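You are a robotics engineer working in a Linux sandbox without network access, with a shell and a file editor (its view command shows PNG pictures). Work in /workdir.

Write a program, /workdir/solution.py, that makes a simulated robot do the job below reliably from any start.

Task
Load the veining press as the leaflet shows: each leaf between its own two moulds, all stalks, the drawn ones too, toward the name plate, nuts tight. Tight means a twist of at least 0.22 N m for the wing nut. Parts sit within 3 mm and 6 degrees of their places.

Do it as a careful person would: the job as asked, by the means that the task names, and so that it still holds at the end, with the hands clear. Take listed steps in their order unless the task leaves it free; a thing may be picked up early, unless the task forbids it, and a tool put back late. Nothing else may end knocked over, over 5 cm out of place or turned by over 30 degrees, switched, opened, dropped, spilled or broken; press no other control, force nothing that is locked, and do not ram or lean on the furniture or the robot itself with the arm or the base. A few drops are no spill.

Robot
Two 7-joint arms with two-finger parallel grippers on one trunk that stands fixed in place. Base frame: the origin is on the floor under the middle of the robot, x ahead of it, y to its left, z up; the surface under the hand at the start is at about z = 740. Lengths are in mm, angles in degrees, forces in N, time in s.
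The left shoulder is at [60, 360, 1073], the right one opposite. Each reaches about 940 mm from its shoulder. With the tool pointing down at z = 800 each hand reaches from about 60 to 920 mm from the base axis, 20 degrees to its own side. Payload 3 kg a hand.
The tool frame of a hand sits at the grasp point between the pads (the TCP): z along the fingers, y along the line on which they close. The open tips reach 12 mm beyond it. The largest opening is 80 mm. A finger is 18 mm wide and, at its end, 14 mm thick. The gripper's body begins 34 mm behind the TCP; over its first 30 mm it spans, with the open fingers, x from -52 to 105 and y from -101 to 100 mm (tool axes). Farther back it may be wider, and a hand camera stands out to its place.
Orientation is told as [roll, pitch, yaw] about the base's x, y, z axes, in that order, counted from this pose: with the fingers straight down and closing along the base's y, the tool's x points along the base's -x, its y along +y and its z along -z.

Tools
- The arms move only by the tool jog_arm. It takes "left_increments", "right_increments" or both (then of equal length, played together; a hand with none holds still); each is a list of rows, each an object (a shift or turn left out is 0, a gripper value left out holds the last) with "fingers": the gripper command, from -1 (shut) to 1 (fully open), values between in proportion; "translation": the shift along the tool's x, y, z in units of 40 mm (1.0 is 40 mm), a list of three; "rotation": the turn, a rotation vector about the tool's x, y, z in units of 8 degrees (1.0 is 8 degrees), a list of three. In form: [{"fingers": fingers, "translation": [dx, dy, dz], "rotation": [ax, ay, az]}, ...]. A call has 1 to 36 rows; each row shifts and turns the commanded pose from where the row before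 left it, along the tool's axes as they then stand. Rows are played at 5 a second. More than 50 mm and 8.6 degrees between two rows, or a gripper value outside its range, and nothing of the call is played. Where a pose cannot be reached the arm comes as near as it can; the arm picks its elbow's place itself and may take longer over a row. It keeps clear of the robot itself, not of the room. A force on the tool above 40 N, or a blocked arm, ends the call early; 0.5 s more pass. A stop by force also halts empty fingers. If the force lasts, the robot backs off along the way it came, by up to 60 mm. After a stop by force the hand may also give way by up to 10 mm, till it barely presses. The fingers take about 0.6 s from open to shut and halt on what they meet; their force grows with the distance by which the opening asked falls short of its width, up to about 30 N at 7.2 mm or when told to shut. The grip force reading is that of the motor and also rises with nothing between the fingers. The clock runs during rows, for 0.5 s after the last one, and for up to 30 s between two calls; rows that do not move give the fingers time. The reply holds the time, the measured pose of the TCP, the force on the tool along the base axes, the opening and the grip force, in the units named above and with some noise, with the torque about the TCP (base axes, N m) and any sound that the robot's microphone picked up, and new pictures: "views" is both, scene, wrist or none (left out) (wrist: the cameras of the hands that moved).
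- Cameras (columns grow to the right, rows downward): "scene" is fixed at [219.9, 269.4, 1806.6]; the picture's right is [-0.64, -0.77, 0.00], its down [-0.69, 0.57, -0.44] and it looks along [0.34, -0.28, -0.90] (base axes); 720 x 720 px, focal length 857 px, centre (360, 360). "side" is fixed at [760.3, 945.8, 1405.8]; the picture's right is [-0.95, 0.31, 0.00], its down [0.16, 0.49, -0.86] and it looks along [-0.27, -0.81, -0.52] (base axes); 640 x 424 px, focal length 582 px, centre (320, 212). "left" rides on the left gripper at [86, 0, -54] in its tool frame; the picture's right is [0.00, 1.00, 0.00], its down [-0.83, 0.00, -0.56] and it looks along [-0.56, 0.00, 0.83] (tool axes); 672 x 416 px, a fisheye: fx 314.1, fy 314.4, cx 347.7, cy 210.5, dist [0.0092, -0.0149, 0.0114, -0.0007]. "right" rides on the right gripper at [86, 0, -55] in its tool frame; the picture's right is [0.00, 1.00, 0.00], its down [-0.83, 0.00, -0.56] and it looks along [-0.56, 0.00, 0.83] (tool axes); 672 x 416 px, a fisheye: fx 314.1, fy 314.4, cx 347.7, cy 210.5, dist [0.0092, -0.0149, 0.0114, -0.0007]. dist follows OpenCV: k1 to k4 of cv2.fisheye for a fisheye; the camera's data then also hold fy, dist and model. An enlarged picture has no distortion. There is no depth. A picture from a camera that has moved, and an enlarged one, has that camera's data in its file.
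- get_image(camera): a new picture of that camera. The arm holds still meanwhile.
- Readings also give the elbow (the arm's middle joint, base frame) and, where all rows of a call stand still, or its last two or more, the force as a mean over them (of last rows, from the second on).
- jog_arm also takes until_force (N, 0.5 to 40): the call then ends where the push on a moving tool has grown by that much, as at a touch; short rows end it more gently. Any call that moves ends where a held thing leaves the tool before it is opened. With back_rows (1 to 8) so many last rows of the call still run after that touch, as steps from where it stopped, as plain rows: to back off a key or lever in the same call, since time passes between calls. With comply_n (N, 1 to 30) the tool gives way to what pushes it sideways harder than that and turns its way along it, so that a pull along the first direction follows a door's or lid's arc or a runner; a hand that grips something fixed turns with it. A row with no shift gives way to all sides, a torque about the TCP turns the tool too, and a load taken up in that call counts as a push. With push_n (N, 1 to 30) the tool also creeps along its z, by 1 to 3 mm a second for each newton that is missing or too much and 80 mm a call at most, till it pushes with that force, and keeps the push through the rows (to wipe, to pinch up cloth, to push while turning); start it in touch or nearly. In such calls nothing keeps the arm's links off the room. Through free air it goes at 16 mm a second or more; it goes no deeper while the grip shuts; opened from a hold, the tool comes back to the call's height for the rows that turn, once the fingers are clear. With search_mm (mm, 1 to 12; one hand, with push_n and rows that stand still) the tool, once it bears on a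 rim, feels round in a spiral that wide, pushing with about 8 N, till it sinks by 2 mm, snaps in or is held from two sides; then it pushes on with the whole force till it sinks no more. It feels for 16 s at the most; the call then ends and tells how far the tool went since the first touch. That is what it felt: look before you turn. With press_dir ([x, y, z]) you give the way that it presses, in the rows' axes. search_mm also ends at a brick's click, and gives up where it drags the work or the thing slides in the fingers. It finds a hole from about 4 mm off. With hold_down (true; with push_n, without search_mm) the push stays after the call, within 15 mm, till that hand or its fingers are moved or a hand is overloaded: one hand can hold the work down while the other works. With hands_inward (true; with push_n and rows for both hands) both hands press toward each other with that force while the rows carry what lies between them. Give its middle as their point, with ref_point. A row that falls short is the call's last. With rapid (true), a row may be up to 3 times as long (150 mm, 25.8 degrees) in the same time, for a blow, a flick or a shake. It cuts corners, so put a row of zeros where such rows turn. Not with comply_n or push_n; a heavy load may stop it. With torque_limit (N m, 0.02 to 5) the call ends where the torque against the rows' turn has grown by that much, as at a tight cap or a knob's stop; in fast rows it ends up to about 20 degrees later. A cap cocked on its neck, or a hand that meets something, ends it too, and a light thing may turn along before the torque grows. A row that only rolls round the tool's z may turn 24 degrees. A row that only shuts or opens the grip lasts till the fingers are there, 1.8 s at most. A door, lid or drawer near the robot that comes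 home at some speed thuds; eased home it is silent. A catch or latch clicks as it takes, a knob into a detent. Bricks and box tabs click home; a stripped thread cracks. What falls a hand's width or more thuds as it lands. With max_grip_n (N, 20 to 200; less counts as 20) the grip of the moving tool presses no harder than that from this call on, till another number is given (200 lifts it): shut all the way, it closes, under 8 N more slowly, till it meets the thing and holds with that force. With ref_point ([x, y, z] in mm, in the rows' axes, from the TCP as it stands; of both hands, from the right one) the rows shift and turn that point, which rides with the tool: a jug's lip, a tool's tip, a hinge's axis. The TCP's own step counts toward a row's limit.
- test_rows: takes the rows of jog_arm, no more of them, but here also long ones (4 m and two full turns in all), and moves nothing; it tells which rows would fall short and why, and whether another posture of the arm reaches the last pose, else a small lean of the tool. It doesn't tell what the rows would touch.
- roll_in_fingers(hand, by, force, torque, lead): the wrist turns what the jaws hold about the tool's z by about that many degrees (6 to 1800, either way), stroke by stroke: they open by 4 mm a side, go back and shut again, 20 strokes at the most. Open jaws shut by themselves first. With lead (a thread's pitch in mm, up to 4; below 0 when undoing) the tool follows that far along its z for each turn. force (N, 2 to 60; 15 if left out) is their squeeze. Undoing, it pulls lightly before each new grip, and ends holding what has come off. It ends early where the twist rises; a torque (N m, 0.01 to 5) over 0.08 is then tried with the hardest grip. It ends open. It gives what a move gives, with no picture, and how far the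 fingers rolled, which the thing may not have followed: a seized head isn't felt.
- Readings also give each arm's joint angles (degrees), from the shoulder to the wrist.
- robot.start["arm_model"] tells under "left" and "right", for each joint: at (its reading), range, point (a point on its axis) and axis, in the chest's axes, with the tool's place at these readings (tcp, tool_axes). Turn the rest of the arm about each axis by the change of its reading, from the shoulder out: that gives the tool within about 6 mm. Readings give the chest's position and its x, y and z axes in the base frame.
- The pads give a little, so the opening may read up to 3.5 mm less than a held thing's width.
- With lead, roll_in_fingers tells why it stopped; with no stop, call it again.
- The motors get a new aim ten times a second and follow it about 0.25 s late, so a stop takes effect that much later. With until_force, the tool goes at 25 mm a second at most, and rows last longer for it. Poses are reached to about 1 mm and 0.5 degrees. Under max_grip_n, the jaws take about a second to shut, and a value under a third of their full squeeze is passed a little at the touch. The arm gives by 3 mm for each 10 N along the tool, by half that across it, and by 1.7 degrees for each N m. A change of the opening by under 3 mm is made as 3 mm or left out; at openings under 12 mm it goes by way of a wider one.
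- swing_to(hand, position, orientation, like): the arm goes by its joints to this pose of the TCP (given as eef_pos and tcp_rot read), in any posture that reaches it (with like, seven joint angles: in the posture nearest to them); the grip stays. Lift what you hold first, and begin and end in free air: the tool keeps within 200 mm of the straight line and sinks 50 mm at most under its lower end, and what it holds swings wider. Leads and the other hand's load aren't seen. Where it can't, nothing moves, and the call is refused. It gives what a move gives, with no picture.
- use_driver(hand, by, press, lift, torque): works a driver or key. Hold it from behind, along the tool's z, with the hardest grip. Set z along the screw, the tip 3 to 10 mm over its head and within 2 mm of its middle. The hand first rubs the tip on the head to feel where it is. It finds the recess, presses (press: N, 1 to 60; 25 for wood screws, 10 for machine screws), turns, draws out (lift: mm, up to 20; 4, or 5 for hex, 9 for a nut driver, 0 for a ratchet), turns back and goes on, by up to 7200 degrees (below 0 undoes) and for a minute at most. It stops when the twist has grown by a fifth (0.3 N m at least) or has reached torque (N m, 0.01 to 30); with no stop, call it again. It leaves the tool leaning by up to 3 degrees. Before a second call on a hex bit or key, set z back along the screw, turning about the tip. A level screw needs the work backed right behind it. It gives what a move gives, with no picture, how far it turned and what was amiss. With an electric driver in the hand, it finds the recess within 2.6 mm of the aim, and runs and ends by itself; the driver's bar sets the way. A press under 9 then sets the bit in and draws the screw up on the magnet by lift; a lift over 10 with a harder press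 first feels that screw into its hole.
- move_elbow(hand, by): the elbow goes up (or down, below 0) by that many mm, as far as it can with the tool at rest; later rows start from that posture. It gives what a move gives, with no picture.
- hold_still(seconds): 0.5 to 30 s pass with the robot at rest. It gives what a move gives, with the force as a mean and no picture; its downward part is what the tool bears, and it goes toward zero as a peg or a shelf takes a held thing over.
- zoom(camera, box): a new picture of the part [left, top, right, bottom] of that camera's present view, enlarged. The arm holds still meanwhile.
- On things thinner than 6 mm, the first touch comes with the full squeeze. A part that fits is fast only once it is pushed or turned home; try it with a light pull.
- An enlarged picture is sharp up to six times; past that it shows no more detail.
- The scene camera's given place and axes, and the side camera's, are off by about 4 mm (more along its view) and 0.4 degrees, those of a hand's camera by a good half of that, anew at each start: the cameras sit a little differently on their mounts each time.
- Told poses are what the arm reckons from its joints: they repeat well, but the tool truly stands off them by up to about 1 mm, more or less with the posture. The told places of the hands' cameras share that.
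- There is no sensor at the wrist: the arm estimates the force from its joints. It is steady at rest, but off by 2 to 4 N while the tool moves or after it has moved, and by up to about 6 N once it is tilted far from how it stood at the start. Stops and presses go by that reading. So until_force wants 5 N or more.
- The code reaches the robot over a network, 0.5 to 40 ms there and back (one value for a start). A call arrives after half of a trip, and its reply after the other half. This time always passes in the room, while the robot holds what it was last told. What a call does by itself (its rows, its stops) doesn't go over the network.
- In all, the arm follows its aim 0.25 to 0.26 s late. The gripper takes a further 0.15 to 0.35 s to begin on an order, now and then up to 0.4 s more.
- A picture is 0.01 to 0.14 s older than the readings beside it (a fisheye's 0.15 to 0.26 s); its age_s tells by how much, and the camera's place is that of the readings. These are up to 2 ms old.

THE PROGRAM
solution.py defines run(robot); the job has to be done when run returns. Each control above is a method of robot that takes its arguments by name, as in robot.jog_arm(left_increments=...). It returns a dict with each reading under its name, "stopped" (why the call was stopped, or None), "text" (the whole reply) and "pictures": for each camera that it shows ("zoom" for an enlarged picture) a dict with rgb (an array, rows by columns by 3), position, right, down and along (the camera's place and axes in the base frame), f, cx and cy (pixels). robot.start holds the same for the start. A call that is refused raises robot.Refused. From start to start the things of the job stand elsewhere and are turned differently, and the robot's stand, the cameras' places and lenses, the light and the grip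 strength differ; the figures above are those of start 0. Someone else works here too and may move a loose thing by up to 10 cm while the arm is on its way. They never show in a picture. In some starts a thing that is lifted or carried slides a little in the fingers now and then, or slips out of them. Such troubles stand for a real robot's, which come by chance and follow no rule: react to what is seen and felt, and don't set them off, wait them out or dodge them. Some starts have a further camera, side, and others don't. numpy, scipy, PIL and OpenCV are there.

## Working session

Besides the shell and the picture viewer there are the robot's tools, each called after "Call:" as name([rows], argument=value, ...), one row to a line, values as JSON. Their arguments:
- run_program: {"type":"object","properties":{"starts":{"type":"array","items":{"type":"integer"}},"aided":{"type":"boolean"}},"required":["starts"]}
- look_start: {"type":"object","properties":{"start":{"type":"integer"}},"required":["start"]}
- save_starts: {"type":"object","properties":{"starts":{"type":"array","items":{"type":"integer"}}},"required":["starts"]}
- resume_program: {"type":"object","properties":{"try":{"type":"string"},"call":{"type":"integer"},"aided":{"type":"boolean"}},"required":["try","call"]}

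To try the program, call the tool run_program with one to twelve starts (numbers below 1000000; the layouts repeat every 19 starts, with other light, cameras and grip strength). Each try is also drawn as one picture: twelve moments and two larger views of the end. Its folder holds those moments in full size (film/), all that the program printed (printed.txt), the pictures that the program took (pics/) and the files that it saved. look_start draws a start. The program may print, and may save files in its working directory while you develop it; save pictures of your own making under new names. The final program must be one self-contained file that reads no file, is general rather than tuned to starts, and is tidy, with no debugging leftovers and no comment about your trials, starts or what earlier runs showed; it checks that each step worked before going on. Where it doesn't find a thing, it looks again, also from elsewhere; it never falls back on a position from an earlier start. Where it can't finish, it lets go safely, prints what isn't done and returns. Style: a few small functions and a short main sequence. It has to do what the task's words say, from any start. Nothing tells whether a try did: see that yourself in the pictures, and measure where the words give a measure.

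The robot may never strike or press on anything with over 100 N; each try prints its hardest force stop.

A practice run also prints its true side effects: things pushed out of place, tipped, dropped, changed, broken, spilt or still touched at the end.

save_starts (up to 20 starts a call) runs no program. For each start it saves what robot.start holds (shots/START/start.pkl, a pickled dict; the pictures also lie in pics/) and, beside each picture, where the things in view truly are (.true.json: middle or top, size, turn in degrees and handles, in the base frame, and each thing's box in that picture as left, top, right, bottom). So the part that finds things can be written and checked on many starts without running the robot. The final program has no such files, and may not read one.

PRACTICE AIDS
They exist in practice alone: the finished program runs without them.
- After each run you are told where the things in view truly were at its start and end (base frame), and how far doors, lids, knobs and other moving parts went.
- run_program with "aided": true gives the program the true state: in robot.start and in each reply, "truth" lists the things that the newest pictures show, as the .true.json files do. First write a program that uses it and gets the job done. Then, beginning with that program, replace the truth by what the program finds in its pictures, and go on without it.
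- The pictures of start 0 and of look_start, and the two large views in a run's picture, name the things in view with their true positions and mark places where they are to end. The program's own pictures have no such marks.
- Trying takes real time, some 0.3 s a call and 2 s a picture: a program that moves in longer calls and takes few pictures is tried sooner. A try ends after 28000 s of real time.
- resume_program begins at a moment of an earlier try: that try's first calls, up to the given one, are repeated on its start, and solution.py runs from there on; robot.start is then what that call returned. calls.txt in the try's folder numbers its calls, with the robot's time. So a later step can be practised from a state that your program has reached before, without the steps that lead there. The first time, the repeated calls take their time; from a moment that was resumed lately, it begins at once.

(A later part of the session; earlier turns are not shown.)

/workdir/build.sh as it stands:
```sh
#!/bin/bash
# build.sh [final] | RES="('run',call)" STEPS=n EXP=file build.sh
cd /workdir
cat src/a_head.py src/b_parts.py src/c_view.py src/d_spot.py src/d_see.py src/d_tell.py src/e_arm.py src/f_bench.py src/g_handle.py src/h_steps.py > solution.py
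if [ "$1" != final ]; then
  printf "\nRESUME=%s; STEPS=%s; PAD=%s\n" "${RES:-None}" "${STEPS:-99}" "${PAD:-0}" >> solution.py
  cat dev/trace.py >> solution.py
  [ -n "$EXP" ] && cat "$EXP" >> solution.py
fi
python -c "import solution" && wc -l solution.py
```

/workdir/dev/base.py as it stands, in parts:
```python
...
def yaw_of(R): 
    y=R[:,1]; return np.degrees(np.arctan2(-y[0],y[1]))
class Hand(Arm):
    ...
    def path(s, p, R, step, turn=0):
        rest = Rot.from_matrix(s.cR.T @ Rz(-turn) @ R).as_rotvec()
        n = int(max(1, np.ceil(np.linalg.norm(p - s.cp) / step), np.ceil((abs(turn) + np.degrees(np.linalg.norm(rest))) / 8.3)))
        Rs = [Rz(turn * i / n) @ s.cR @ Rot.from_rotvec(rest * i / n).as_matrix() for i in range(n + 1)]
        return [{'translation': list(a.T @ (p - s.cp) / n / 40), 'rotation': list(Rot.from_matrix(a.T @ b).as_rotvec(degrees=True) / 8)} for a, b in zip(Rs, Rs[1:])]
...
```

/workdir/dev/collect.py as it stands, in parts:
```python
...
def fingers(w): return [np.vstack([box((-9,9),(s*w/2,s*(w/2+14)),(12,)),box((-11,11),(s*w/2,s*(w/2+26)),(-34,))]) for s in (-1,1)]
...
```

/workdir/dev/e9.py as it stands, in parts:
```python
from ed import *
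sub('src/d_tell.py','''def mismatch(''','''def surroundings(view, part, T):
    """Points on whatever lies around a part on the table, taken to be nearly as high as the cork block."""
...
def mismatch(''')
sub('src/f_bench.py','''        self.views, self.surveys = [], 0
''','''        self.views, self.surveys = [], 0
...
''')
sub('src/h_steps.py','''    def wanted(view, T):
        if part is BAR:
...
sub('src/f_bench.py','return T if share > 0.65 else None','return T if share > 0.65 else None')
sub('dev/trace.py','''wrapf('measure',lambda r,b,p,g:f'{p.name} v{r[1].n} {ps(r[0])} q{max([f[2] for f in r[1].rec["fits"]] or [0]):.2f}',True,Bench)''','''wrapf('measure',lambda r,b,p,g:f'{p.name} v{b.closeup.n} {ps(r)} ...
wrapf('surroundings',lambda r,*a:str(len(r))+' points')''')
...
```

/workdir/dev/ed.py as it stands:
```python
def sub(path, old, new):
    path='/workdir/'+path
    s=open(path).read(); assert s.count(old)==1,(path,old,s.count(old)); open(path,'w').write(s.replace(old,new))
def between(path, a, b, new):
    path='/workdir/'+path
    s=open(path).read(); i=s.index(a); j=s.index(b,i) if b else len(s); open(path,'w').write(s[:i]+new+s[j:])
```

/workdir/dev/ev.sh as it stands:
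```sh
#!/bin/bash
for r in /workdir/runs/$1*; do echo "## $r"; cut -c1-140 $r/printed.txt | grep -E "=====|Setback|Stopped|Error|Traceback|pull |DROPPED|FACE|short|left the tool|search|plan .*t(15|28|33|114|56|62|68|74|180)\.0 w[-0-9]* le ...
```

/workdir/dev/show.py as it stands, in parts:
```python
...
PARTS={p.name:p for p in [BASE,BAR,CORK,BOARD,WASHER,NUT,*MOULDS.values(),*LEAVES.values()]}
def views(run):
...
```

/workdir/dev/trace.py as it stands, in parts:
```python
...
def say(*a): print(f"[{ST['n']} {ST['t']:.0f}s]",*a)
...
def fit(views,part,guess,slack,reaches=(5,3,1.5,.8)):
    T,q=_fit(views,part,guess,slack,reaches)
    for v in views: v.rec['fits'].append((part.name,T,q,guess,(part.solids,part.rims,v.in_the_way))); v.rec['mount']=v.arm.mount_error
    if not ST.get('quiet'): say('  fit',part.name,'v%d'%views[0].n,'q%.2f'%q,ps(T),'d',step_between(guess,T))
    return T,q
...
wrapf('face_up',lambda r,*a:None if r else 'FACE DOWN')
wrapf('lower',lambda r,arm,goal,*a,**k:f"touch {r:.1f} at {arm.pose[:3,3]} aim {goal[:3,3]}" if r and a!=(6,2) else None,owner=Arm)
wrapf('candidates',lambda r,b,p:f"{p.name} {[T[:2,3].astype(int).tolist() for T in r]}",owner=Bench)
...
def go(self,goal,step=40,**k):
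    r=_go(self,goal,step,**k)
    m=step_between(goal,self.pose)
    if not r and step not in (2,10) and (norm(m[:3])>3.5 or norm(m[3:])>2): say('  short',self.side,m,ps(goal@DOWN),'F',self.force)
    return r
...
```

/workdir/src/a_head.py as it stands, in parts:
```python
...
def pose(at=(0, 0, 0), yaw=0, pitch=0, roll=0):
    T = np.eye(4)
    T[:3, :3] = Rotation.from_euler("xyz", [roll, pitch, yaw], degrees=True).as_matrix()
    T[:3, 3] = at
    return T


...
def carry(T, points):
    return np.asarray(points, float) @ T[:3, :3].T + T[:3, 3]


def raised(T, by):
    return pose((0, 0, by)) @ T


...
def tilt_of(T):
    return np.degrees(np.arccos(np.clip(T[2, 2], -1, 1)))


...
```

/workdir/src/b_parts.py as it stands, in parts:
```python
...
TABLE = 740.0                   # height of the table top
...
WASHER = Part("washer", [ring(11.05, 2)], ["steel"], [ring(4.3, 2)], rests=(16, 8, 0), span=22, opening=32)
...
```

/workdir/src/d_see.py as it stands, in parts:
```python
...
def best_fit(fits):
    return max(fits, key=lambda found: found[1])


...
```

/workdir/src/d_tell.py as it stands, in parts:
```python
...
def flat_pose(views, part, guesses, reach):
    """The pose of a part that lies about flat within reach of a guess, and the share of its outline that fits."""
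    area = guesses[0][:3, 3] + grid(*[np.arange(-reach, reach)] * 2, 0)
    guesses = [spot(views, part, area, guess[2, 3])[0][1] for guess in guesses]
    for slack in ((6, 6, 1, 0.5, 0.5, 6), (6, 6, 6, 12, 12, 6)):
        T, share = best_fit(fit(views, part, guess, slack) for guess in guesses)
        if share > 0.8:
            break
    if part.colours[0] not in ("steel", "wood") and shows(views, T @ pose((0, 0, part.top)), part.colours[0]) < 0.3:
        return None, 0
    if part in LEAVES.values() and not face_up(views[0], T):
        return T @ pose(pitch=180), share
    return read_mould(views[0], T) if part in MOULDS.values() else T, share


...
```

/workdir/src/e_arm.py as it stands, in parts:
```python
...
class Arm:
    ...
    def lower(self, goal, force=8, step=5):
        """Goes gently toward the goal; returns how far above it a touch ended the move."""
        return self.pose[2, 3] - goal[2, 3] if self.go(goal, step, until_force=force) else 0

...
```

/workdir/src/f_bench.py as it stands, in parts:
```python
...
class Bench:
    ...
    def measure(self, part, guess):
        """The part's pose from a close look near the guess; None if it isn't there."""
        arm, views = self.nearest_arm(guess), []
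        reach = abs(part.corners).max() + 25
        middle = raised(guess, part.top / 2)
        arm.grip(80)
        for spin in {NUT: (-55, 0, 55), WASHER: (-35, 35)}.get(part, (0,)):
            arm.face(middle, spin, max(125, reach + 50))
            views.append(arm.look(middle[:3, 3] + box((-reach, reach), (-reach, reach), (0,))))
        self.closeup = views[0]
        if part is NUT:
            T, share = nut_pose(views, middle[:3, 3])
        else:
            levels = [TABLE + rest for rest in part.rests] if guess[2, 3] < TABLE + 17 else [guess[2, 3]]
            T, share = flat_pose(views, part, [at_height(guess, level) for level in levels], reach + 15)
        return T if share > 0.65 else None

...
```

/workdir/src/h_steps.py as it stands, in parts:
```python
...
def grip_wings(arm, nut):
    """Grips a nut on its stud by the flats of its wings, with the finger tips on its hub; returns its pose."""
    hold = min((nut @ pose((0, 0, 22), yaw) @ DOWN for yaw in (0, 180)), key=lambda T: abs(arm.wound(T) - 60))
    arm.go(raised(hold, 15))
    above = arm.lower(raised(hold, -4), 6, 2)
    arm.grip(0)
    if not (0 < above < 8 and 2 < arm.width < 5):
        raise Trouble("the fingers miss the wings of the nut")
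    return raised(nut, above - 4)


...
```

```bash
cd /workdir && sed -n '/===== 8/,$p' runs/055_start120/printed.txt | grep -v "fit press\|^ *$" | cut -c1-165 | head -60; sed -n '/===== 1 /,/===== 2/p' runs/055_start120/printed.txt | grep -v "fit press" | cut -c1-165 | head -20
```

```text
[495 717s] ===== 8 lay_leaf willow leaf
[495 717s] candidates willow leaf [[720, 88], [626, 10], [726, 10], [614, 158], [714, 158]]
[499 723s] measure willow leaf v90 [721.2  89.  753.6] y-85.1 t0.1 q1.00 shows 0.95
[500 723s] plan 35 grips: left grip [671.4  84.7 761.7] y-175.1 t0.1 w-151 goal [544.8 111.2 806.9] y-251.0 t0.0 w43 lean 0
[505 733s]   fit willow leaf v91 q0.97 [720.1  88.6 753.6] y-85.2 t0.3 d [ 0.3 -1.1 -0.  -0.2 -0.  -0.1]
[510 742s] jog stopped in row 7 (left hand): the held thing left the tool; the commanded pose is now the measured one
Setback: the left arm was stopped: stopped in row 7 (left hand): the held thing left the tool; the commanded pose is now the measured one
[543 789s] candidates willow leaf [[690, 86]]
[547 796s] measure willow leaf v100 [647.   96.6 798.9] y-86.5 t19.9 q0.80 shows 0.99
[552 802s] measure willow leaf v101 [689.4  86.  753.9] y-84.1 t0.1 q0.94 shows 0.99
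[553 802s] plan 18 grips: left grip [639.7  80.8 763.9] y-174.1 t0.1 w-148 goal [544.3 110.7 807. ] y-251.1 t0.0 w43 lean 0
[559 812s]   fit willow leaf v102 q0.46 [688.4  85.2 753.8] y-82.5 t0.1 d [ 0.6 -1.1 -0.1  0.1  0.   1.6]
Setback: the willow leaf is not in the fingers
[596 869s] candidates willow leaf [[692, 82]]
[600 876s] measure willow leaf v111 [647.3  96.5 798.9] y-86.5 t19.9 q0.82 shows 0.99
[605 881s] measure willow leaf v112 [689.6  85.6 753.7] y-83.9 t0.1 q0.94 shows 0.99
[606 881s] plan 18 grips: left grip [639.8  80.3 763.7] y-173.9 t0.1 w-148 goal [544.2 110.6 806.9] y-251.1 t0.0 w43 lean 0
[612 892s]   fit willow leaf v113 q0.60 [688.6  85.  753.5] y-81.4 t0.6 d [ 0.5 -1.1 -0.2  0.5 -0.   2.5]
Setback: the willow leaf is not in the fingers
[649 944s] candidates willow leaf [[686, 84]]
[653 951s] measure willow leaf v122 [646.7  96.7 799.2] y-86.6 t19.9 q0.82 shows 0.99
[657 955s] measure willow leaf v123 [689.2  85.8 754. ] y-83.9 t0.1 q0.96 shows 0.99
[658 955s] plan 18 grips: left grip [640.1  80.6 761.9] y-173.9 t5.0 w-148 goal [544.3 110.6 807.1] y-251.1 t0.0 w43 lean 5
[663 964s]   fit willow leaf v124 q0.59 [688.6  85.1 753.8] y-81.6 t0.3 d [ 0.7 -0.6 -0.2  0.3  0.   2.3]
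Setback: the willow leaf is not in the fingers
[700 1018s] candidates willow leaf [[690, 86]]
[704 1024s] measure willow leaf v133 [647.3  96.7 798.5] y-86.6 t19.4 q0.81 shows 0.99
[709 1029s] measure willow leaf v134 [689.6  85.8 753.9] y-84.1 t0.1 q0.94 shows 0.99
[710 1029s] plan 18 grips: left grip [639.8  80.7 763.9] y-174.1 t0.1 w-148 goal [544.5 110.7 806.9] y-251.1 t0.0 w43 lean 0
[716 1040s]   fit willow leaf v135 q0.57 [688.8  85.1 753.7] y-81.8 t0.4 d [ 0.6 -0.8 -0.2  0.3 -0.   2.4]
Setback: the willow leaf is not in the fingers
[753 1096s] candidates willow leaf [[692, 82]]
[757 1103s] measure willow leaf v144 [646.7  96.9 799. ] y-86.5 t19.5 q0.82 shows 0.99
[762 1108s] measure willow leaf v145 [689.7  85.7 753.8] y-83.9 t0.1 q0.94 shows 0.99
[766 1116s] plan 18 grips: right grip [640.   80.4 763.8] y-173.9 t0.1 w-149 goal [544.1 110.7 807.1] y-251.1 t0.0 w24 lean 0
[771 1126s]   fit willow leaf v146 q0.52 [688.2  84.8 753.7] y-82.3 t0.2 d [ 0.8 -1.6 -0.1  0.1  0.   1.7]
Setback: the willow leaf is not in the fingers
[806 1175s] candidates willow leaf [[686, 84]]
[810 1182s] measure willow leaf v155 [647.1  96.6 798.8] y-86.5 t19.3 q0.85 shows 0.99
[814 1186s] measure willow leaf v156 [689.5  85.7 753.9] y-83.9 t0.1 q0.96 shows 0.99
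[815 1186s] plan 18 grips: left grip [641.1  80.5 761.8] y-173.9 t10.0 w-148 goal [544.3 110.7 807. ] y-251.1 t0.0 w43 lean 10
[820 1196s]   fit willow leaf v157 q0.50 [688.2  85.  754. ] y-82.4 t0.8 d [ 0.5 -1.3  0.  -0.9  0.   1.5]
Setback: the willow leaf is not in the fingers
[857 1249s] candidates willow leaf [[692, 86]]
[861 1256s] measure willow leaf v166 [646.5  96.8 799.2] y-86.6 t19.6 q0.81 shows 0.99
[866 1262s] measure willow leaf v167 [689.4  85.8 753.8] y-84.1 t0.1 q0.94 shows 0.98
[867 1262s] plan 18 grips: left grip [640.3  80.7 761.8] y-174.1 t5.0 w-148 goal [544.2 110.9 807.1] y-251.0 t0.0 w43 lean 5
[873 1272s]   fit willow leaf v168 q0.38 [688.6  85.1 753.7] y-83.8 t0.4 d [ 0.6 -0.8 -0.1  0.4 -0.   0.3]
Setback: the willow leaf has been moved
[907 1321s] candidates willow leaf [[692, 82]]
[911 1328s] measure willow leaf v177 [646.9  97.  798.8] y-86.5 t19.7 q0.82 shows 0.99
[916 1334s] measure willow leaf v178 [689.5  85.7 753.8] y-83.9 t0.1 q0.93 shows 0.98
[917 1334s] plan 18 grips: left grip [641.1  80.6 761.6] y-173.9 t10.0 w-148 goal [544.3 110.7 807. ] y-251.1 t0.0 w43 lean 10
[923 1345s]   fit willow leaf v179 q0.45 [688.3  85.3 753.9] y-84.0 t1.0 d [ 0.3 -1.2  0.1 -1.  -0.  -0.1]
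Setback: the willow leaf is not in the fingers
Stopped: too many setbacks. Not done: willow leaf, upper red mould, press bar, looking for the small parts, washer, washer, wing nut, wing nut, last check of a nut, 
END real 995 s
[88 111s] ===== 1 stack_plate blue mould
[88 111s] candidates blue mould [[508, 326], [678, -118]]
[92 116s] measure blue mould v21 [508.2 326.5 740.2] y-83.4 t0.0 q1.00 shows 1.00
[93 116s] plan 34 grips: left grip [509.9 311.6 754.2] y-263.4 t0.0 w103 goal [544.7 111.  758. ] y-251.0 t0.0 w-45 lean 0
[98 123s]   fit blue mould v22 q0.99 [508.5 325.9 740.2] y-83.4 t0.2 d [ 0.7  0.2  0.  -0.1  0.2  0. ]
Setback: the blue mould is not in the fingers
[133 173s] candidates blue mould [[596, 332], [678, -118]]
[138 178s] measure blue mould v30 None q0.43 shows 0.08
[142 182s] measure blue mould v31 [594.6 332.7 740.1] y-83.6 t0.0 q1.00 shows 1.00
[143 182s] plan 34 grips: left grip [596.3 317.8 754.1] y-263.6 t0.0 w101 goal [544.4 111.1 757.9] y-251.1 t0.0 w-45 lean 0
[148 189s]   fit blue mould v32 q0.99 [595.  332.  740.2] y-83.6 t0.2 d [ 0.7  0.3  0.1 -0.1  0.2  0. ]
[153 198s] take blue mould w 55.8
[154 200s] jog stopped in row 11 (left hand): the held thing left the tool; the commanded pose is now the measured one
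Setback: the left arm was stopped: stopped in row 11 (left hand): the held thing left the tool; the commanded pose is now the measured one
[185 240s] candidates blue mould [[678, -118], [620, 240]]
[190 244s] measure blue mould v40 None q0.18 shows 0.98
[196 254s] measure blue mould v41 [ 679.1 -119.1  739.8] y-101.9 t0.0 q1.00 shows 1.00
[202 264s] measure blue mould v42 [621.2 240.6 746.8] y-148.4 t6.4 q1.00 shows 1.00
[203 264s] plan 33 grips: left grip [632.3 248.5 763.5] y-148.4 t6.4 w-137 goal [544.3 111.  757.8] y-251.1 t0.0 w-223 lean 0
[208 273s]   fit blue mould v43 q0.99 [621.8 240.9 747.8] y-148.5 t5.7 d [-0.6  0.1 -0.4 -0.1 -0.8 -0.2]
```

```bash
cd /workdir && python dev/show.py 055_start120 "[100,101,102,113]" 2 700
```

```text
(no output)
```

View /tmp/a.png

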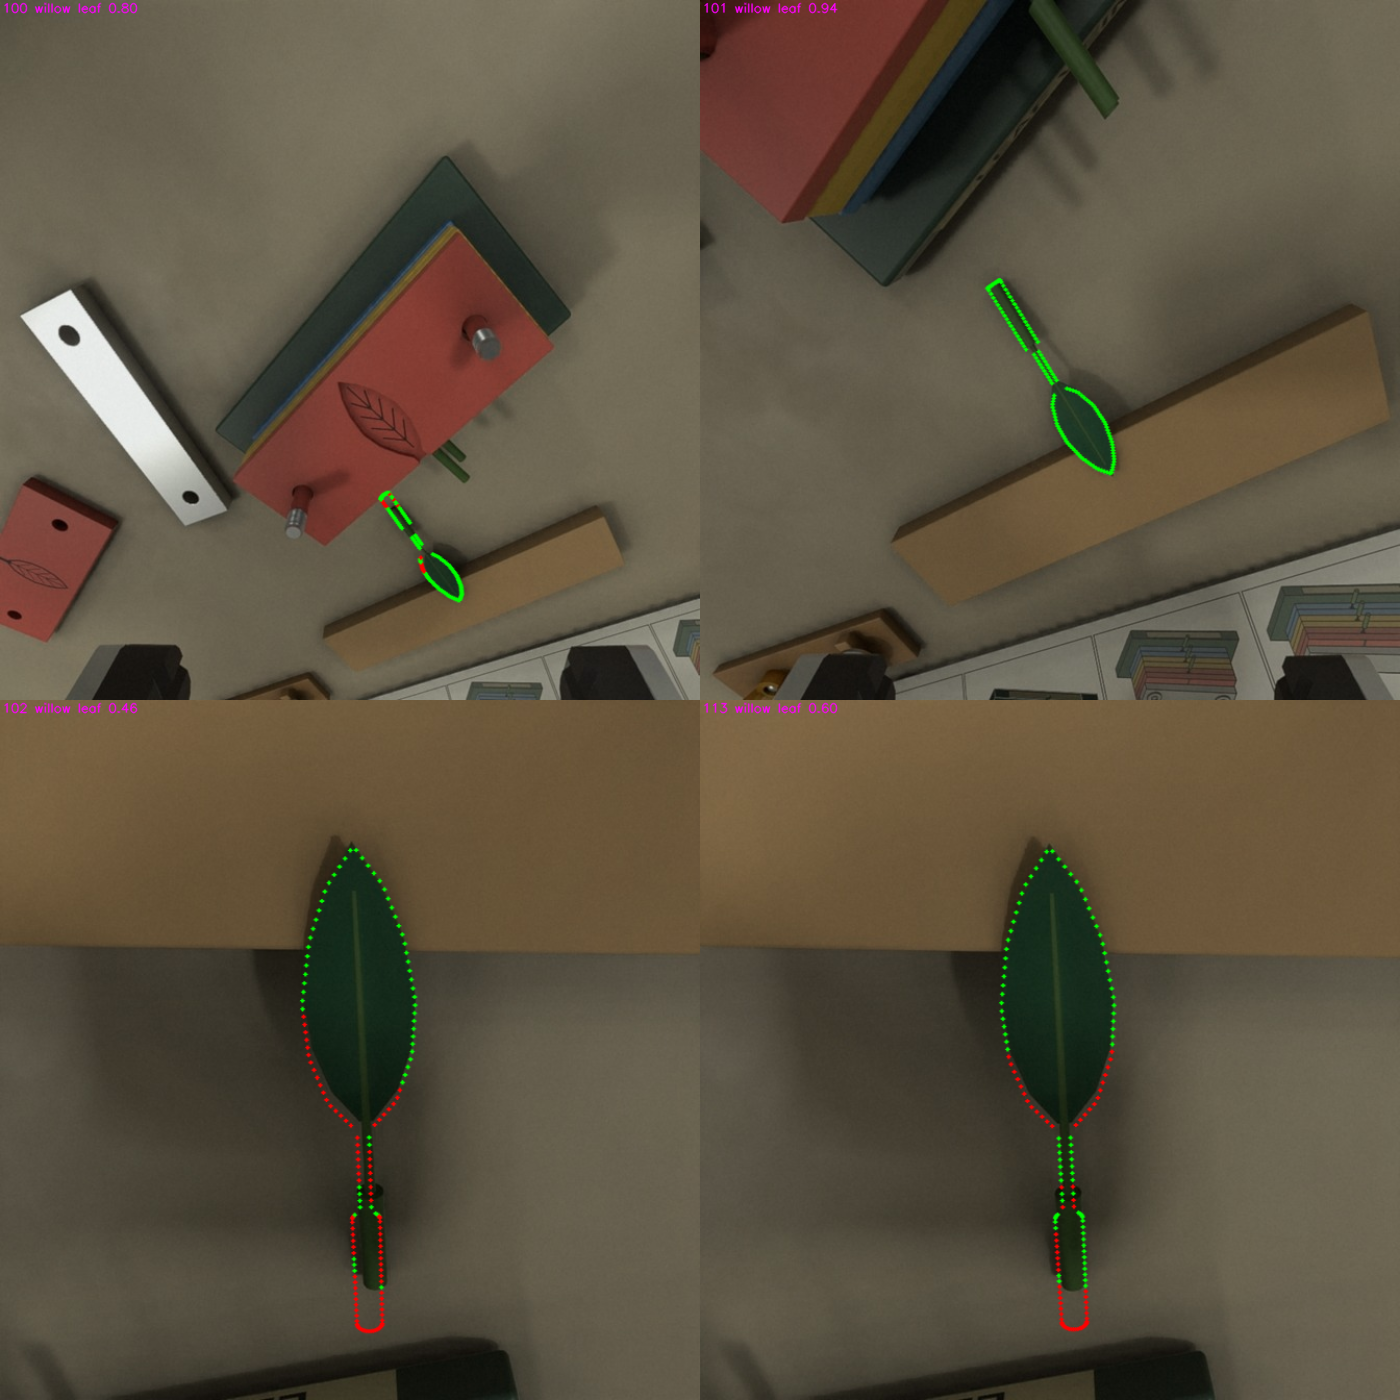

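```bash
cd /workdir && sed -n '/===== 10/,/===== 11/p' runs/055_start127/printed.txt | grep -v "fit press\|^ *$" | cut -c1-165 | head -40; echo; grep -n -B3 -A3 " jog " runs/055_start119/printed.txt | cut -c1-220 | head -40
```

```text
[494 717s] ===== 10 stack_plate press bar
[494 717s] candidates press bar [[858, 78], [296, 252], [296, 126], [296, -44]]
[501 729s] measure press bar v93 [856.   80.4 740.8] y-267.7 t0.6 q1.00 shows 0.00
[501 729s] plan 0 grips: none
[501 729s] plan 0 grips: none
[526 762s] candidates cork block [[752, 44], [854, 328], [846, -218]]
[530 767s] measure cork block v100 [752.9  48.  740.4] y74.4 t0.1 q1.00 shows 0.00
[531 767s] plan 7 grips: left grip [877.1  81.3 762.6] y-177.7 t35.6 w-159 goal [829.1  79.3 740.5] y-87.7 t0.6 w-158 lean 36
[537 781s]   short left [ 5.1  0.6 -3.4 -0.3 -0.1 -0.4] [850.   79.9 762.1] y-177.6 t35.7 F [ 1.8 -0.5  0. ]
[539 784s] pull True [856.   80.4 740.8] y-87.7 t0.6 by 24
[541 788s]   short left [-34.5   5.2  11.2   1.1  24.2 100. ] [791.7  94.1 885. ] y-20.0 t17.3 F [ 0.8 -1.   0.4]
[542 789s]   short left [-33.4   4.5   8.8   1.7  23.8  97.1] [791.7  94.1 883.3] y-20.0 t17.3 F [ 1.2 -1.7 -0.2]
[544 790s] measure press bar v101 None q0.46 shows 0.00
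Setback: the press bar is not where it was put
[574 832s] candidates press bar [[840, 76], [296, 144], [296, 338], [296, -88]]
[578 836s] measure press bar v109 None q0.00 shows 1.00
[583 841s] measure press bar v110 [837.   79.  740.8] y-267.4 t0.5 q1.00 shows 1.00
[591 841s] plan 4 grips: none
[599 841s] plan 4 grips: none
[623 874s] candidates cork block [[754, 46], [848, -188], [860, 292]]
[627 879s] measure cork block v117 [752.6  48.3 740.5] y74.5 t0.1 q1.00 shows 1.00
[628 879s] plan 9 grips: left grip [860.6  80.1 762.2] y-177.4 t25.5 w-158 goal [828.   78.6 740.7] y-87.4 t0.5 w-158 lean 26
[636 895s] pull True [837.   79.  740.8] y-87.4 t0.5 by 6
[638 898s]   short left [-39.2   5.8  12.4   5.   19.9 108. ] [790.9  93.3 885. ] y-20.0 t17.2 F [ 0.8 -1.6  1.8]
[639 899s]   short left [-37.9   6.   10.2   5.5  19.7 104.9] [790.9  93.3 883.3] y-20.0 t17.2 F [ 1.9 -1.  -0.6]
[641 900s] measure press bar v118 [831.6  79.3 741.2] y-267.8 t0.1 q1.00 shows 1.00
[657 900s] plan 39 grips: none
[673 900s] plan 39 grips: none
[697 934s] candidates cork block [[754, 44], [854, 332], [846, -218]]
[701 938s] measure cork block v125 [753.   47.9 740.4] y74.4 t0.1 q1.00 shows 1.00
[702 938s] plan 10 grips: left grip [784.1  39.2 763.3] y-15.6 t20.0 w8 goal [746.9  49.6 740.4] y-105.6 t0.1 w8 lean 20
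[710 950s] pull True [753.   47.9 740.4] y-105.6 t0.1 by 3
[717 950s] plan 9 grips: left grip [856.8  80.3 762.1] y2.2 t20.0 w22 goal [824.7  79.  741.2] y-87.8 t0.1 w22 lean 20
[725 962s] pull True [831.6  79.3 741.2] y-87.8 t0.1 by 4
[730 967s] measure press bar v126 [826.5  78.9 741. ] y-268.5 t0.6 q1.00 shows 1.00
[750 967s] plan 36 grips: none
[770 967s] plan 36 grips: none
[794 1003s] candidates cork block [[752, 46], [848, -192], [856, 328]]
[798 1007s] measure cork block v133 [750.   48.7 740.5] y74.2 t0.0 q1.00 shows 1.00
[799 1007s] plan 12 grips: left grip [781.1  39.9 763.3] y-15.8 t20.0 w8 goal [742.   51.  740.5] y-105.8 t0.0 w8 lean 20

192-[701 1029s] press_down {} to [383.6 114.  854.7] w38.5 F[2.1 2.5 5.3] 
193-[710 1048s] grip_wings z 835.4 (835.5) w3.0 []
194-[717 1060s] grip_wings z 834.4 (834.6) w3.0 ['3.0/0.2']
195:[723 1070s] jog stopped in row 10 (left hand): the force on the tool passed its limit at 40 N (the readings are from after the stop); the commanded pose is now the me
196-[724 1072s] grip_wings z 834.1 (833.8) w3.0 ['3.0/0.1']
197-[731 1083s] grip_wings z 833.2 (833.5) w3.0 ['3.0/0.3']
198-[738 1095s] grip_wings z 832.4 (832.6) w3.0 ['3.0/0.1']
199-[757 1114s] grip_wings z 832.0 (831.8) w3.0 ['3.0/0.2']
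200:[775 1132s] jog stopped in row 10 (left hand): the force on the tool passed its limit at 40 N (the readings are from after the stop); the commanded pose is now the me
201-[776 1134s] grip_wings z 831.7 (831.4) w3.0 ['3.0/0.2']
202-[795 1154s] grip_wings z 830.8 (831.1) w3.0 ['3.0/0.5']
203-[799 1158s] run_down from [384.1 113.4 835.5] y50.5 t0.0 strokes ['5.2/0.9']
```

```bash
cd /workdir && sed -n '/===== 10/,/===== 11/p' runs/055_start127/printed.txt | grep -v "fit press\|^ *$" | cut -c1-165 | tail -n +41 | head -40; grep -n "grip_wings" runs/055_start119/printed.txt | cut -c1-100 | tail -14; grep -h "get_ready p" runs/055_start127/printed.txt
```

```text
[807 1019s] pull True [750.   48.7 740.5] y-105.8 t0.0 by 5
[810 1019s] plan 9 grips: left grip [851.4  79.6 762.1] y1.5 t20.6 w21 goal [819.5  78.7 740.9] y-88.5 t0.6 w21 lean 21
[818 1030s] pull True [826.5  78.9 741. ] y-88.5 t0.6 by 4
[823 1035s] measure press bar v134 [822.8  78.7 740.9] y-268.7 t0.6 q1.00 shows 1.00
[828 1035s] plan 36 grips: left grip [822.9  66.6 758.5] y-268.7 t15.0 w112 goal [575.7  67.7 818.5] y-113.4 t0.0 w-85 lean 15
[838 1052s] take press bar w 31.7
[853 1073s] lower touch 10.3 at [580.3  79.6 858.9] aim [580.6  79.3 848.6]
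[856 1076s] lower touch 11.2 at [580.8  80.9 859.8] aim [580.9  80.6 848.6]
[859 1080s] lower touch 10.8 at [580.   78.4 859.4] aim [580.2  78.2 848.6]
[863 1086s] lower touch 10.8 at [579.4  80.3 846.9] aim [579.3  80.1 836.1]
[864 1090s] press_down {'search_mm': 2} to [579.   79.9 839.3] w31.5 F[-0.3 -1.7  0.5] stopped in row 3 (left hand): it sank and bears again, or is held from two sid
[871 1099s] ===== 11 survey
197:[731 1083s] grip_wings z 833.2 (833.5) w3.0 ['3.0/0.3']
198:[738 1095s] grip_wings z 832.4 (832.6) w3.0 ['3.0/0.1']
199:[757 1114s] grip_wings z 832.0 (831.8) w3.0 ['3.0/0.2']
201:[776 1134s] grip_wings z 831.7 (831.4) w3.0 ['3.0/0.2']
202:[795 1154s] grip_wings z 830.8 (831.1) w3.0 ['3.0/0.5']
218:[851 1251s] grip_wings z 835.1 (835.2) w3.0 []
219:[858 1264s] grip_wings z 834.5 (834.3) w3.0 ['3.0/0.1']
220:[865 1276s] grip_wings z 833.7 (833.9) w3.0 ['3.0/0.3']
221:[872 1288s] grip_wings z 833.2 (833.1) w3.0 ['3.0/0.2']
222:[879 1300s] grip_wings z 832.5 (832.6) w3.0 ['3.0/0.1']
223:[898 1320s] grip_wings z 832.0 (831.9) w3.0 ['3.0/0.2']
224:[917 1340s] grip_wings z 831.1 (831.4) w3.0 ['3.0/0.2']
229:[948 1383s] grip_wings z 831.0 (831.1) w3.0 []
234:[966 1409s] grip_wings z 830.8 (831.3) w3.0 []
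[87 105s] get_ready press [576.   67.6 740. ] y66.6 t0.0 foot [908. 136. 740.]
```

```bash
cd /workdir/dev && python - <<'E'
from ed import *
sub('src/d_tell.py','''    for slack in ((6, 6, 1, 0.5, 0.5, 6), (6, 6, 6, 12, 12, 6)):
        T, share = best_fit(fit(views, part, guess, slack) for guess in guesses)
        if share > 0.8:
            break
''','''    level, tilted = (best_fit(fit(views, part, guess, slack) for guess in guesses)
                     for slack in ((6, 6, 1, 0.5, 0.5, 6), (6, 6, 6, 12, 12, 6)))
    T, share = tilted if tilted[1] > level[1] + 0.05 else level
''')
sub('src/f_bench.py','''.get(part, (0,)):''','''.get(part, (0, 60) if self.setbacks else (0,)):''')
sub('src/h_steps.py','arm.lower(raised(hold, -4), 6, 2)','arm.lower(raised(hold, -4), 6, 1.3)')
sub('dev/trace.py','a!=(6,2)','a not in((6,2),(6,1.3))')
E
cat > /tmp/t.py <<'E'
import sys,re; sys.path[:0]=['/workdir/dev']
from show import *
np.set_printoptions(precision=1,suppress=True)
for run in sys.argv[1:]:
    V=views(run)
    for l in open(f'/workdir/runs/{run}/printed.txt'):
        m=re.search(r'\] measure (.*) v(\d+) \[(.*)\] y(\S+) t(\S+) q(\S+)',l)
        if not m or m[1]=='wing nut' or int(m[2])>=len(V): continue
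        part=PARTS[m[1]]; i=int(m[2]); at=np.array(m[3].split(),float)
        if at[2]>770: continue
        vs=[V[i]]+([V[i+1]] if part is WASHER else [])
        for v in vs: v.in_the_way=[carry(v.arm.pose,f) for f in fingers(80)]
        T,q=flat_pose(vs,part,[pose((*at[:2],TABLE+r)) for r in part.rests],abs(part.corners).max()+40)
        if T is None or norm(T[:3,3]-at)>0.8 or abs(tilt_of(T)-float(m[5]))>1: print(run,m[0],'->',T is not None and (T[:3,3],round(tilt_of(T),1),round(q,2)))
    print(run,'done')
E
(timeout 560 python /tmp/t.py 055_start120 055_start127 054_start114 054_start116 > /tmp/o1 2>&1 & timeout 560 python /tmp/t.py 055_start118 055_start119 054_start115 054_start117 055_start135 > /tmp/o2 2>&1; wait); cat /tmp/o1 /tmp/o2 | cut -c1-180
```

```text
055_start120 done
055_start127 ] measure press bar v118 [831.6  79.3 741.2] y-267.8 t0.1 q1.00 -> (array([911.5,  39.2, 740.9]), np.float64(15.6), np.float64(0.31))
055_start127 done
054_start114 done
054_start116 ] measure rose leaf v27 [794.   55.4 754.9] y-86.3 t0.3 q0.92 -> (array([795.2,  55. , 752.8]), np.float64(4.2), np.float64(1.0))
054_start116 ] measure round leaf v48 [784.2 203.5 755.3] y-86.2 t0.3 q0.97 -> (array([784.8, 203.5, 753.8]), np.float64(3.2), np.float64(1.0))
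054_start116 done
055_start118 done
055_start119 done
054_start115 done
054_start117 done
055_start135 done
```

```bash
cd /workdir/dev && python - <<'E'
from ed import *
sub('src/d_tell.py','''tilted[1] > level[1] + 0.05 else''','''tilted[1] > level[1] + (0.05 if len(views) > 1 else 0.15) else''')
E
cat > /tmp/t2.py <<'E'
import sys,re; sys.path[:0]=['/workdir/dev']
from show import *
np.set_printoptions(precision=1,suppress=True)
V=views('055_start120'); part=PARTS['willow leaf']
for idx in ([101],[101,102],[112,113],[145,146],[101,100]):
    vs=[V[i] for i in idx]
    T,q=flat_pose(vs,part,[pose((690,86,TABLE+r)) for r in part.rests],102)
    print(idx,T[:3,3],round(yaw_of(T),1),round(tilt_of(T),1),round(q,2),carry(T,(0,-60,0)))
E
python /tmp/t2.py
```

```text
[101] [689.4  86.  754. ] -84.1 0.0 0.99 [629.7  79.9 754. ]
[101, 102] [689.   85.3 751.7] -81.6 10.0 0.92 [630.5  76.7 741.3]
[112, 113] [689.   85.1 751.8] -81.6 10.0 0.96 [630.5  76.5 741.5]
[145, 146] [689.1  85.  751.8] -81.5 10.5 0.85 [630.8  76.2 740.9]
[101, 100] [689.2  85.7 754. ] -84.5 0.3 0.99 [629.4  79.9 753.7]
```

```bash
cd /workdir && sed -i "s/print((' '\*100+'\\\\n')\*PAD+/print(' '*100*PAD+/" dev/trace.py && tail -1 dev/trace.py && PAD=25 ./build.sh
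```

```text
    print(' '*100*PAD+'END real %.0f s'%(time.time()-t0))
1433 solution.py
```

Call:
run_program(starts=[120,129,130,132])

```text
start 120: the program ran to its end; ended at 1514 s after 1092 calls; force stops 0; side effects: none; picture: runs/056_start120/film.png
truly, at the start (base frame, mm): veining press base middle [545.0, 110.0, 789.0], turned 109.0 degrees; blue lower mould middle [509.0, 326.0, 745.0], turned -83.0 degrees; wired rose leaf middle [708.0, 13.0, 755.0], turned -85.0 degrees; blue upper mould middle [680.0, -119.0, 745.0], turned -102.0 degrees; yellow lower mould middle [683.0, 305.0, 745.0], turned -93.0 degrees; wired round leaf middle [695.0, 160.0, 755.0], turned -85.0 degrees; yellow upper mould middle [407.0, -149.0, 745.0], turned -114.0 degrees; red lower mould middle [389.0, 208.0, 745.0], turned -103.0 degrees; wired willow leaf middle [702.0, 86.0, 755.0], turned -85.0 degrees; red upper mould middle [563.0, -165.0, 745.0], turned -65.0 degrees; press bar middle [509.0, -24.0, 746.0], turned 175.0 degrees; washer middle [760.0, 355.0, 757.0], turned -88.0 degrees; washer middle [766.0, -84.0, 757.0], turned -90.0 degrees; wing nut middle [761.0, 294.0, 759.0], turned -88.0 degrees; wing nut middle [766.0, -145.0, 759.0], turned -90.0 degrees; cork block middle [719.0, 88.0, 747.0], turned -85.0 degrees
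truly, at the end (base frame, mm): veining press base middle [544.0, 110.0, 789.0], turned 109.0 degrees; blue lower mould middle [545.0, 109.0, 763.0], turned 109.0 degrees; wired rose leaf middle [563.0, 116.0, 766.0], turned 109.0 degrees; blue upper mould middle [545.0, 110.0, 773.0], turned 109.0 degrees; yellow lower mould middle [544.0, 110.0, 783.0], turned 109.0 degrees; wired round leaf middle [562.0, 116.0, 786.0], turned 109.0 degrees; yellow upper mould middle [544.0, 111.0, 792.0], turned 109.0 degrees; red lower mould middle [544.0, 110.0, 802.0], turned 109.0 degrees; wired willow leaf middle [562.0, 116.0, 805.0], turned 109.0 degrees; red upper mould middle [544.0, 110.0, 812.0], turned 109.0 degrees; press bar middle [544.0, 110.0, 823.0], turned 109.0 degrees; washer middle [561.0, 61.0, 830.0], turned -145.0 degrees; washer middle [528.0, 159.0, 830.0], turned -17.0 degrees; wing nut middle [561.0, 61.0, 842.0], turned -166.0 degrees; wing nut middle [528.0, 159.0, 842.0], turned -1.0 degrees; wreath arc middle [505.0, -545.0, 751.0], turned 0.0 degrees
                                                                                                                                                                                                                                                                                                                                                                                                                                                                                                                                                                                                                                                                                                                                                                                                                                                                                                                                                                                                                                                                                                                                                                                                                                                                                                                                                            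                                                                                                                                                                                                                                                                                                                                                                                                                                                                                                                                                                                                                                                                                                                                                                                                                                                                                                                                                                                                                                                                                                                                                                                                                        END real 1709 s

start 129: the program ran to its end; ended at 1531 s after 1040 calls; force stops 0; side effects: none; picture: runs/056_start129/film.png
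truly, at the start (base frame, mm): veining press base middle [393.0, 113.0, 789.0], turned -169.0 degrees; blue lower mould middle [570.0, 210.0, 745.0], turned -100.0 degrees; wired rose leaf middle [675.0, 17.0, 755.0], turned -91.0 degrees; blue upper mould middle [682.0, -189.0, 745.0], turned -90.0 degrees; yellow lower mould middle [682.0, 333.0, 745.0], turned -90.0 degrees; wired round leaf middle [678.0, 165.0, 755.0], turned -91.0 degrees; yellow upper mould middle [485.0, -160.0, 745.0], turned -84.0 degrees; red lower mould middle [429.0, 320.0, 745.0], turned -99.0 degrees; wired willow leaf middle [676.0, 91.0, 755.0], turned -91.0 degrees; red upper mould middle [598.0, -128.0, 745.0], turned -96.0 degrees; press bar middle [760.0, 85.0, 746.0], turned -96.0 degrees; washer middle [765.0, 301.0, 757.0], turned -91.0 degrees; washer middle [754.0, -96.0, 757.0], turned -93.0 degrees; wing nut middle [752.0, 264.0, 753.0], turned 161.0 degrees; wing nut middle [751.0, -157.0, 759.0], turned -93.0 degrees; nut board middle [764.0, 265.0, 748.0], turned -91.0 degrees
truly, at the end (base frame, mm): veining press base middle [393.0, 114.0, 789.0], turned -169.0 degrees; blue lower mould middle [394.0, 113.0, 763.0], turned -169.0 degrees; wired rose leaf middle [390.0, 132.0, 766.0], turned -169.0 degrees; blue upper mould middle [393.0, 114.0, 773.0], turned -169.0 degrees; yellow lower mould middle [394.0, 113.0, 783.0], turned -169.0 degrees; wired round leaf middle [390.0, 132.0, 786.0], turned -169.0 degrees; yellow upper mould middle [394.0, 113.0, 793.0], turned -169.0 degrees; red lower mould middle [393.0, 113.0, 803.0], turned -169.0 degrees; wired willow leaf middle [389.0, 132.0, 806.0], turned -169.0 degrees; red upper mould middle [394.0, 114.0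, 813.0], turned -169.0 degrees; press bar middle [392.0, 114.0, 823.0], turned -169.0 degrees; washer middle [444.0, 124.0, 830.0], turned -147.0 degrees; washer middle [342.0, 104.0, 830.0], turned -26.0 degrees; wing nut middle [342.0, 103.0, 842.0], turned 38.0 degrees; wing nut middle [444.0, 124.0, 842.0], turned 37.0 degrees; wreath arc middle [505.0, -545.0, 751.0], turned 0.0 degrees
                                                                                                                                                                                                                                                                                                                                                                                                                                                                                                                                                                                                                                                                                                                                                                                                                                                                                                                                                                                                                                                                                                                                                                                                                                                                                                                                                                                                                                                                                                                                                                                                                                                                                                                                                                                                                                                                                                                                                                                                                                                                                    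                                                                                                                                                                                                                                                                                                                                                                                                                                                                                                END real 1572 s

start 130: the program ran to its end; ended at 1750 s after 1205 calls; force stops 0; side effects: none; picture: runs/056_start130/film.png
truly, at the start (base frame, mm): veining press base middle [461.0, 181.0, 789.0], turned 179.0 degrees; blue lower mould middle [571.0, 356.0, 745.0], turned -108.0 degrees; wired rose leaf middle [680.0, 106.0, 755.0], turned -90.0 degrees; blue upper mould middle [679.0, -15.0, 745.0], turned -94.0 degrees; yellow lower mould middle [694.0, 395.0, 745.0], turned -94.0 degrees; wired round leaf middle [680.0, 254.0, 755.0], turned -90.0 degrees; yellow upper mould middle [477.0, -39.0, 745.0], turned -103.0 degrees; red lower mould middle [452.0, 371.0, 745.0], turned -114.0 degrees; wired willow leaf middle [680.0, 180.0, 755.0], turned -90.0 degrees; red upper mould middle [580.0, 24.0, 745.0], turned -78.0 degrees; press bar middle [757.0, 135.0, 746.0], turned -88.0 degrees; washer middle [762.0, 451.0, 757.0], turned -89.0 degrees; washer middle [751.0, 21.0, 757.0], turned -89.0 degrees; wing nut middle [763.0, 390.0, 759.0], turned -89.0 degrees; wing nut middle [752.0, -40.0, 759.0], turned -89.0 degrees; red rose pick middle [677.0, -327.0, 769.0], turned -90.0 degrees
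truly, at the end (base frame, mm): veining press base middle [461.0, 181.0, 789.0], turned 180.0 degrees; blue lower mould middle [462.0, 180.0, 763.0], turned 180.0 degrees; wired rose leaf middle [463.0, 199.0, 766.0], turned 180.0 degrees; blue upper mould middle [461.0, 180.0, 773.0], turned 179.0 degrees; yellow lower mould middle [462.0, 181.0, 783.0], turned 180.0 degrees; wired round leaf middle [462.0, 200.0, 786.0], turned 180.0 degrees; yellow upper mould middle [462.0, 181.0, 793.0], turned 179.0 degrees; red lower mould middle [462.0, 181.0, 803.0], turned 180.0 degrees; wired willow leaf middle [462.0, 199.0, 806.0], turned 180.0 degrees; red upper mould middle [461.0, 181.0, 813.0], turned 180.0 degrees; press bar middle [462.0, 181.0, 823.0], turned 0.0 degrees; washer middle [513.0, 181.0, 830.0], turned -125.0 degrees; washer middle [409.0, 182.0, 830.0], turned -126.0 degrees; wing nut middle [513.0, 180.0, 842.0], turned -122.0 degrees; wing nut middle [409.0, 181.0, 842.0], turned 32.0 degrees; wreath arc middle [505.0, -445.0, 751.0], turned 0.0 degrees
                                                                                                                                                                                                                                                                                                                                                                                                                                                                                                                                                                                                                                                                                                                                                                                                                                                                                                                                                                                                                                                                                                                                                                                                                                                                                                                                                           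                                                                                                                                                                                                                                                                                                                                                                                                                                                                                                                                                                                                                                                                                                                                                                                                                                                                                                                                                                                                                                                                                                                                                                                                                         END real 1818 s

start 132: the program ran to its end; ended at 1388 s after 979 calls; force stops 1, the hardest at 40 N; side effects: none; picture: runs/056_start132/film.png
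truly, at the start (base frame, mm): veining press base middle [386.0, 148.0, 789.0], turned -13.0 degrees; blue lower mould middle [615.0, 276.0, 745.0], turned -85.0 degrees; wired rose leaf middle [626.0, 10.0, 755.0], turned -103.0 degrees; blue upper mould middle [693.0, -128.0, 745.0], turned -96.0 degrees; yellow lower mould middle [699.0, 297.0, 745.0], turned -86.0 degrees; wired round leaf middle [658.0, 154.0, 755.0], turned -103.0 degrees; yellow upper mould middle [373.0, -74.0, 745.0], turned -73.0 degrees; red lower mould middle [476.0, 300.0, 745.0], turned -63.0 degrees; wired willow leaf middle [642.0, 82.0, 755.0], turned -103.0 degrees; red upper mould middle [541.0, -162.0, 745.0], turned -69.0 degrees; press bar middle [759.0, 92.0, 746.0], turned -87.0 degrees; washer middle [766.0, 316.0, 757.0], turned -90.0 degrees; washer middle [766.0, -84.0, 757.0], turned -90.0 degrees; wing nut middle [766.0, 255.0, 759.0], turned -90.0 degrees; wing nut middle [766.0, -145.0, 759.0], turned -90.0 degrees; cork block middle [659.0, 78.0, 747.0], turned -103.0 degrees
truly, at the end (base frame, mm): veining press base middle [386.0, 148.0, 789.0], turned -13.0 degrees; blue lower mould middle [387.0, 148.0, 763.0], turned -13.0 degrees; wired rose leaf middle [383.0, 129.0, 766.0], turned -13.0 degrees; blue upper mould middle [386.0, 149.0, 773.0], turned -13.0 degrees; yellow lower mould middle [387.0, 147.0, 783.0], turned -13.0 degrees; wired round leaf middle [382.0, 128.0, 786.0], turned -13.0 degrees; yellow upper mould middle [386.0, 148.0, 793.0], turned -13.0 degrees; red lower mould middle [386.0, 148.0, 802.0], turned -13.0 degrees; wired willow leaf middle [382.0, 130.0, 805.0], turned -13.0 degrees; red upper mould middle [386.0, 148.0, 812.0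], turned -13.0 degrees; press bar middle [387.0, 148.0, 823.0], turned -13.0 degrees; washer middle [437.0, 137.0, 830.0], turned -145.0 degrees; washer middle [335.0, 159.0, 830.0], turned -10.0 degrees; wing nut middle [336.0, 160.0, 842.0], turned -166.0 degrees; wing nut middle [437.0, 136.0, 842.0], turned 16.0 degrees; wreath arc middle [505.0, -545.0, 751.0], turned 0.0 degrees
                                                                                                                                                                                                                                                                                                                                                                                                                                                                                                                                                                                                                                                                                                                                                                                                                                                                                                                                                                                                                                                                                                                                                                                                                                                                                                                                                                                                                                                                                                                                                                                                                                                                                                                                                                                                                                                                                                                                                                                                                                                                                           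                                                                                                                                                                                                                                                                                                                                                                                                                                                                                         END real 1581 s
```

```bash
cd /workdir && dev/ev.sh 056 40 | grep -v "search_mm" | cut -c1-150; grep -n -B3 -A2 " jog " runs/056_start132/printed.txt | cut -c1-200 | head -20; sed -n '/===== 8/,/===== 9/p' runs/056_start120/printed.txt | grep "measure\|take" | cut -c1-140
```

```text
## /workdir/runs/056_start120
[284 406s] ===== 6 stack_plate yellow mould True
Setback: the fingers are blocked
[379 532s] ===== 7 stack_plate red mould
[396 558s] jog : the held thing left the tool; the commanded pose is now the measured one
Setback: the left arm was stopped: : the held thing left the tool; the commanded pose is now the measured one
## /workdir/runs/056_start129
[440 634s] ===== 10 stack_plate press bar
[483 696s] pull True [694.1  90.7 739.8] y-91.3 t0.1 by 31
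[492 708s] pull True [759.6  85.8 740.2] y-96.0 t0.2 by 34
[533 764s] pull True [746.2  86.5 740.2] y-96.1 t0.2 by 20
[817 1180s] ===== 15 fasten_nut 52.0
[844 1224s] pull True [768.4 253.1 740. ] y-122.5 t0.0 by 60
[860 1242s] plan 51 grips: left grip [698.2 275.4 755.8] y-60.9 t30.0 w-53 goal [462.  -58.  748.2] y-90.0 t33.0 w46 lean 55
## /workdir/runs/056_start130
[169 232s] ===== 3 stack_plate blue mould True
[185 257s] jog : the held thing left the tool; the commanded pose is now the measured one
Setback: the left arm was stopped: : the held thing left the tool; the commanded pose is now the measured one
[262 364s] ===== 4 stack_plate yellow mould
[285 400s] jog : the held thing left the tool; the commanded pose is now the measured one
Setback: the left arm was stopped: : the held thing left the tool; the commanded pose is now the measured one
[412 592s] ===== 6 stack_plate yellow mould True
[451 649s] ===== 7 stack_plate red mould
[467 672s] jog : the held thing left the tool; the commanded pose is now the measured one
Setback: the left arm was stopped: : the held thing left the tool; the commanded pose is now the measured one
[524 747s] jog : the held thing left the tool; the commanded pose is now the measured one
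Setback: the left arm was stopped: : the held thing left the tool; the commanded pose is now the measured one
[689 1005s] ===== 10 stack_plate press bar
[730 1064s] pull True [698.2 179.9 740.2] y-89.8 t0.1 by 35
[739 1076s] pull True [757.3 134.5 740.6] y-87.8 t0.1 by 32
## /workdir/runs/056_start132
[286 392s] ===== 6 stack_plate yellow mould True
[448 627s] ===== 10 stack_plate press bar
[491 691s] pull True [659.5  78.1 739.9] y-102.5 t0.1 by 2
[500 704s] pull True [758.5  92.7 740.4] y-86.8 t0.2 by 30
193-[733 1052s] grip_wings z 833.1 (833.0) w3.2 ['3.2/-0.1']
194-[740 1065s] grip_wings z 832.5 (832.5) w3.2 ['3.2/-0.1']
195-[759 1084s] grip_wings z 831.8 (831.9) w3.2 ['3.2/-0.0']
196:[777 1103s] jog stopped in row 14 (left hand): the force on the tool passed its limit at 40 N (the readings are from after the stop); the commanded pose is now the me
197-[778 1104s] grip_wings z 831.2 (831.2) w3.2 ['3.2/-0.1']
198-[794 1117s] run_down from [335.8 159.1 835.9] y-128.2 t0.0 strokes ['3.4/0.3', '3.4/0.4', '4.2/0.5', '5.6/0.4']
[488 683s] measure willow leaf v94 [721.1  88.7 753.8] y-85.0 t0.1 q1.00 shows 0.96
[499 702s] take willow leaf w 3.8
```

```bash
cd /workdir && cat > /tmp/x2.py <<'E'
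def experiment(bench):
    arm=bench.arm; top=arm.aim
    say(arm.side,arm.pose[:3,3],arm.width,arm.joints)
    for step,f in ((1.3,6),(1.3,6),(2,6),(2,6),(1.3,5),(1.3,6)):
        r=arm.lower(raised(top,-19),f,step)
        say(step,f,r,arm.pose[:3,3],arm.force,str(ST['last']['stopped'])[:200])
        if '40 N' in str(ST['last']['stopped']): say(ST['last']['text'][:1200])
        arm.go(top)
E
RES="('056_start132',776)" PAD=25 EXP=/tmp/x2.py ./build.sh; sed -n '775,780p' runs/056_start132/calls.txt
```

```text
1441 solution.py
775 1098.6 s jog_arm
776 1099.8 s jog_arm
777 1103.0 s jog_arm
778 1104.1 s jog_arm
779 1104.8 s jog_arm
780 1105.6 s jog_arm
```

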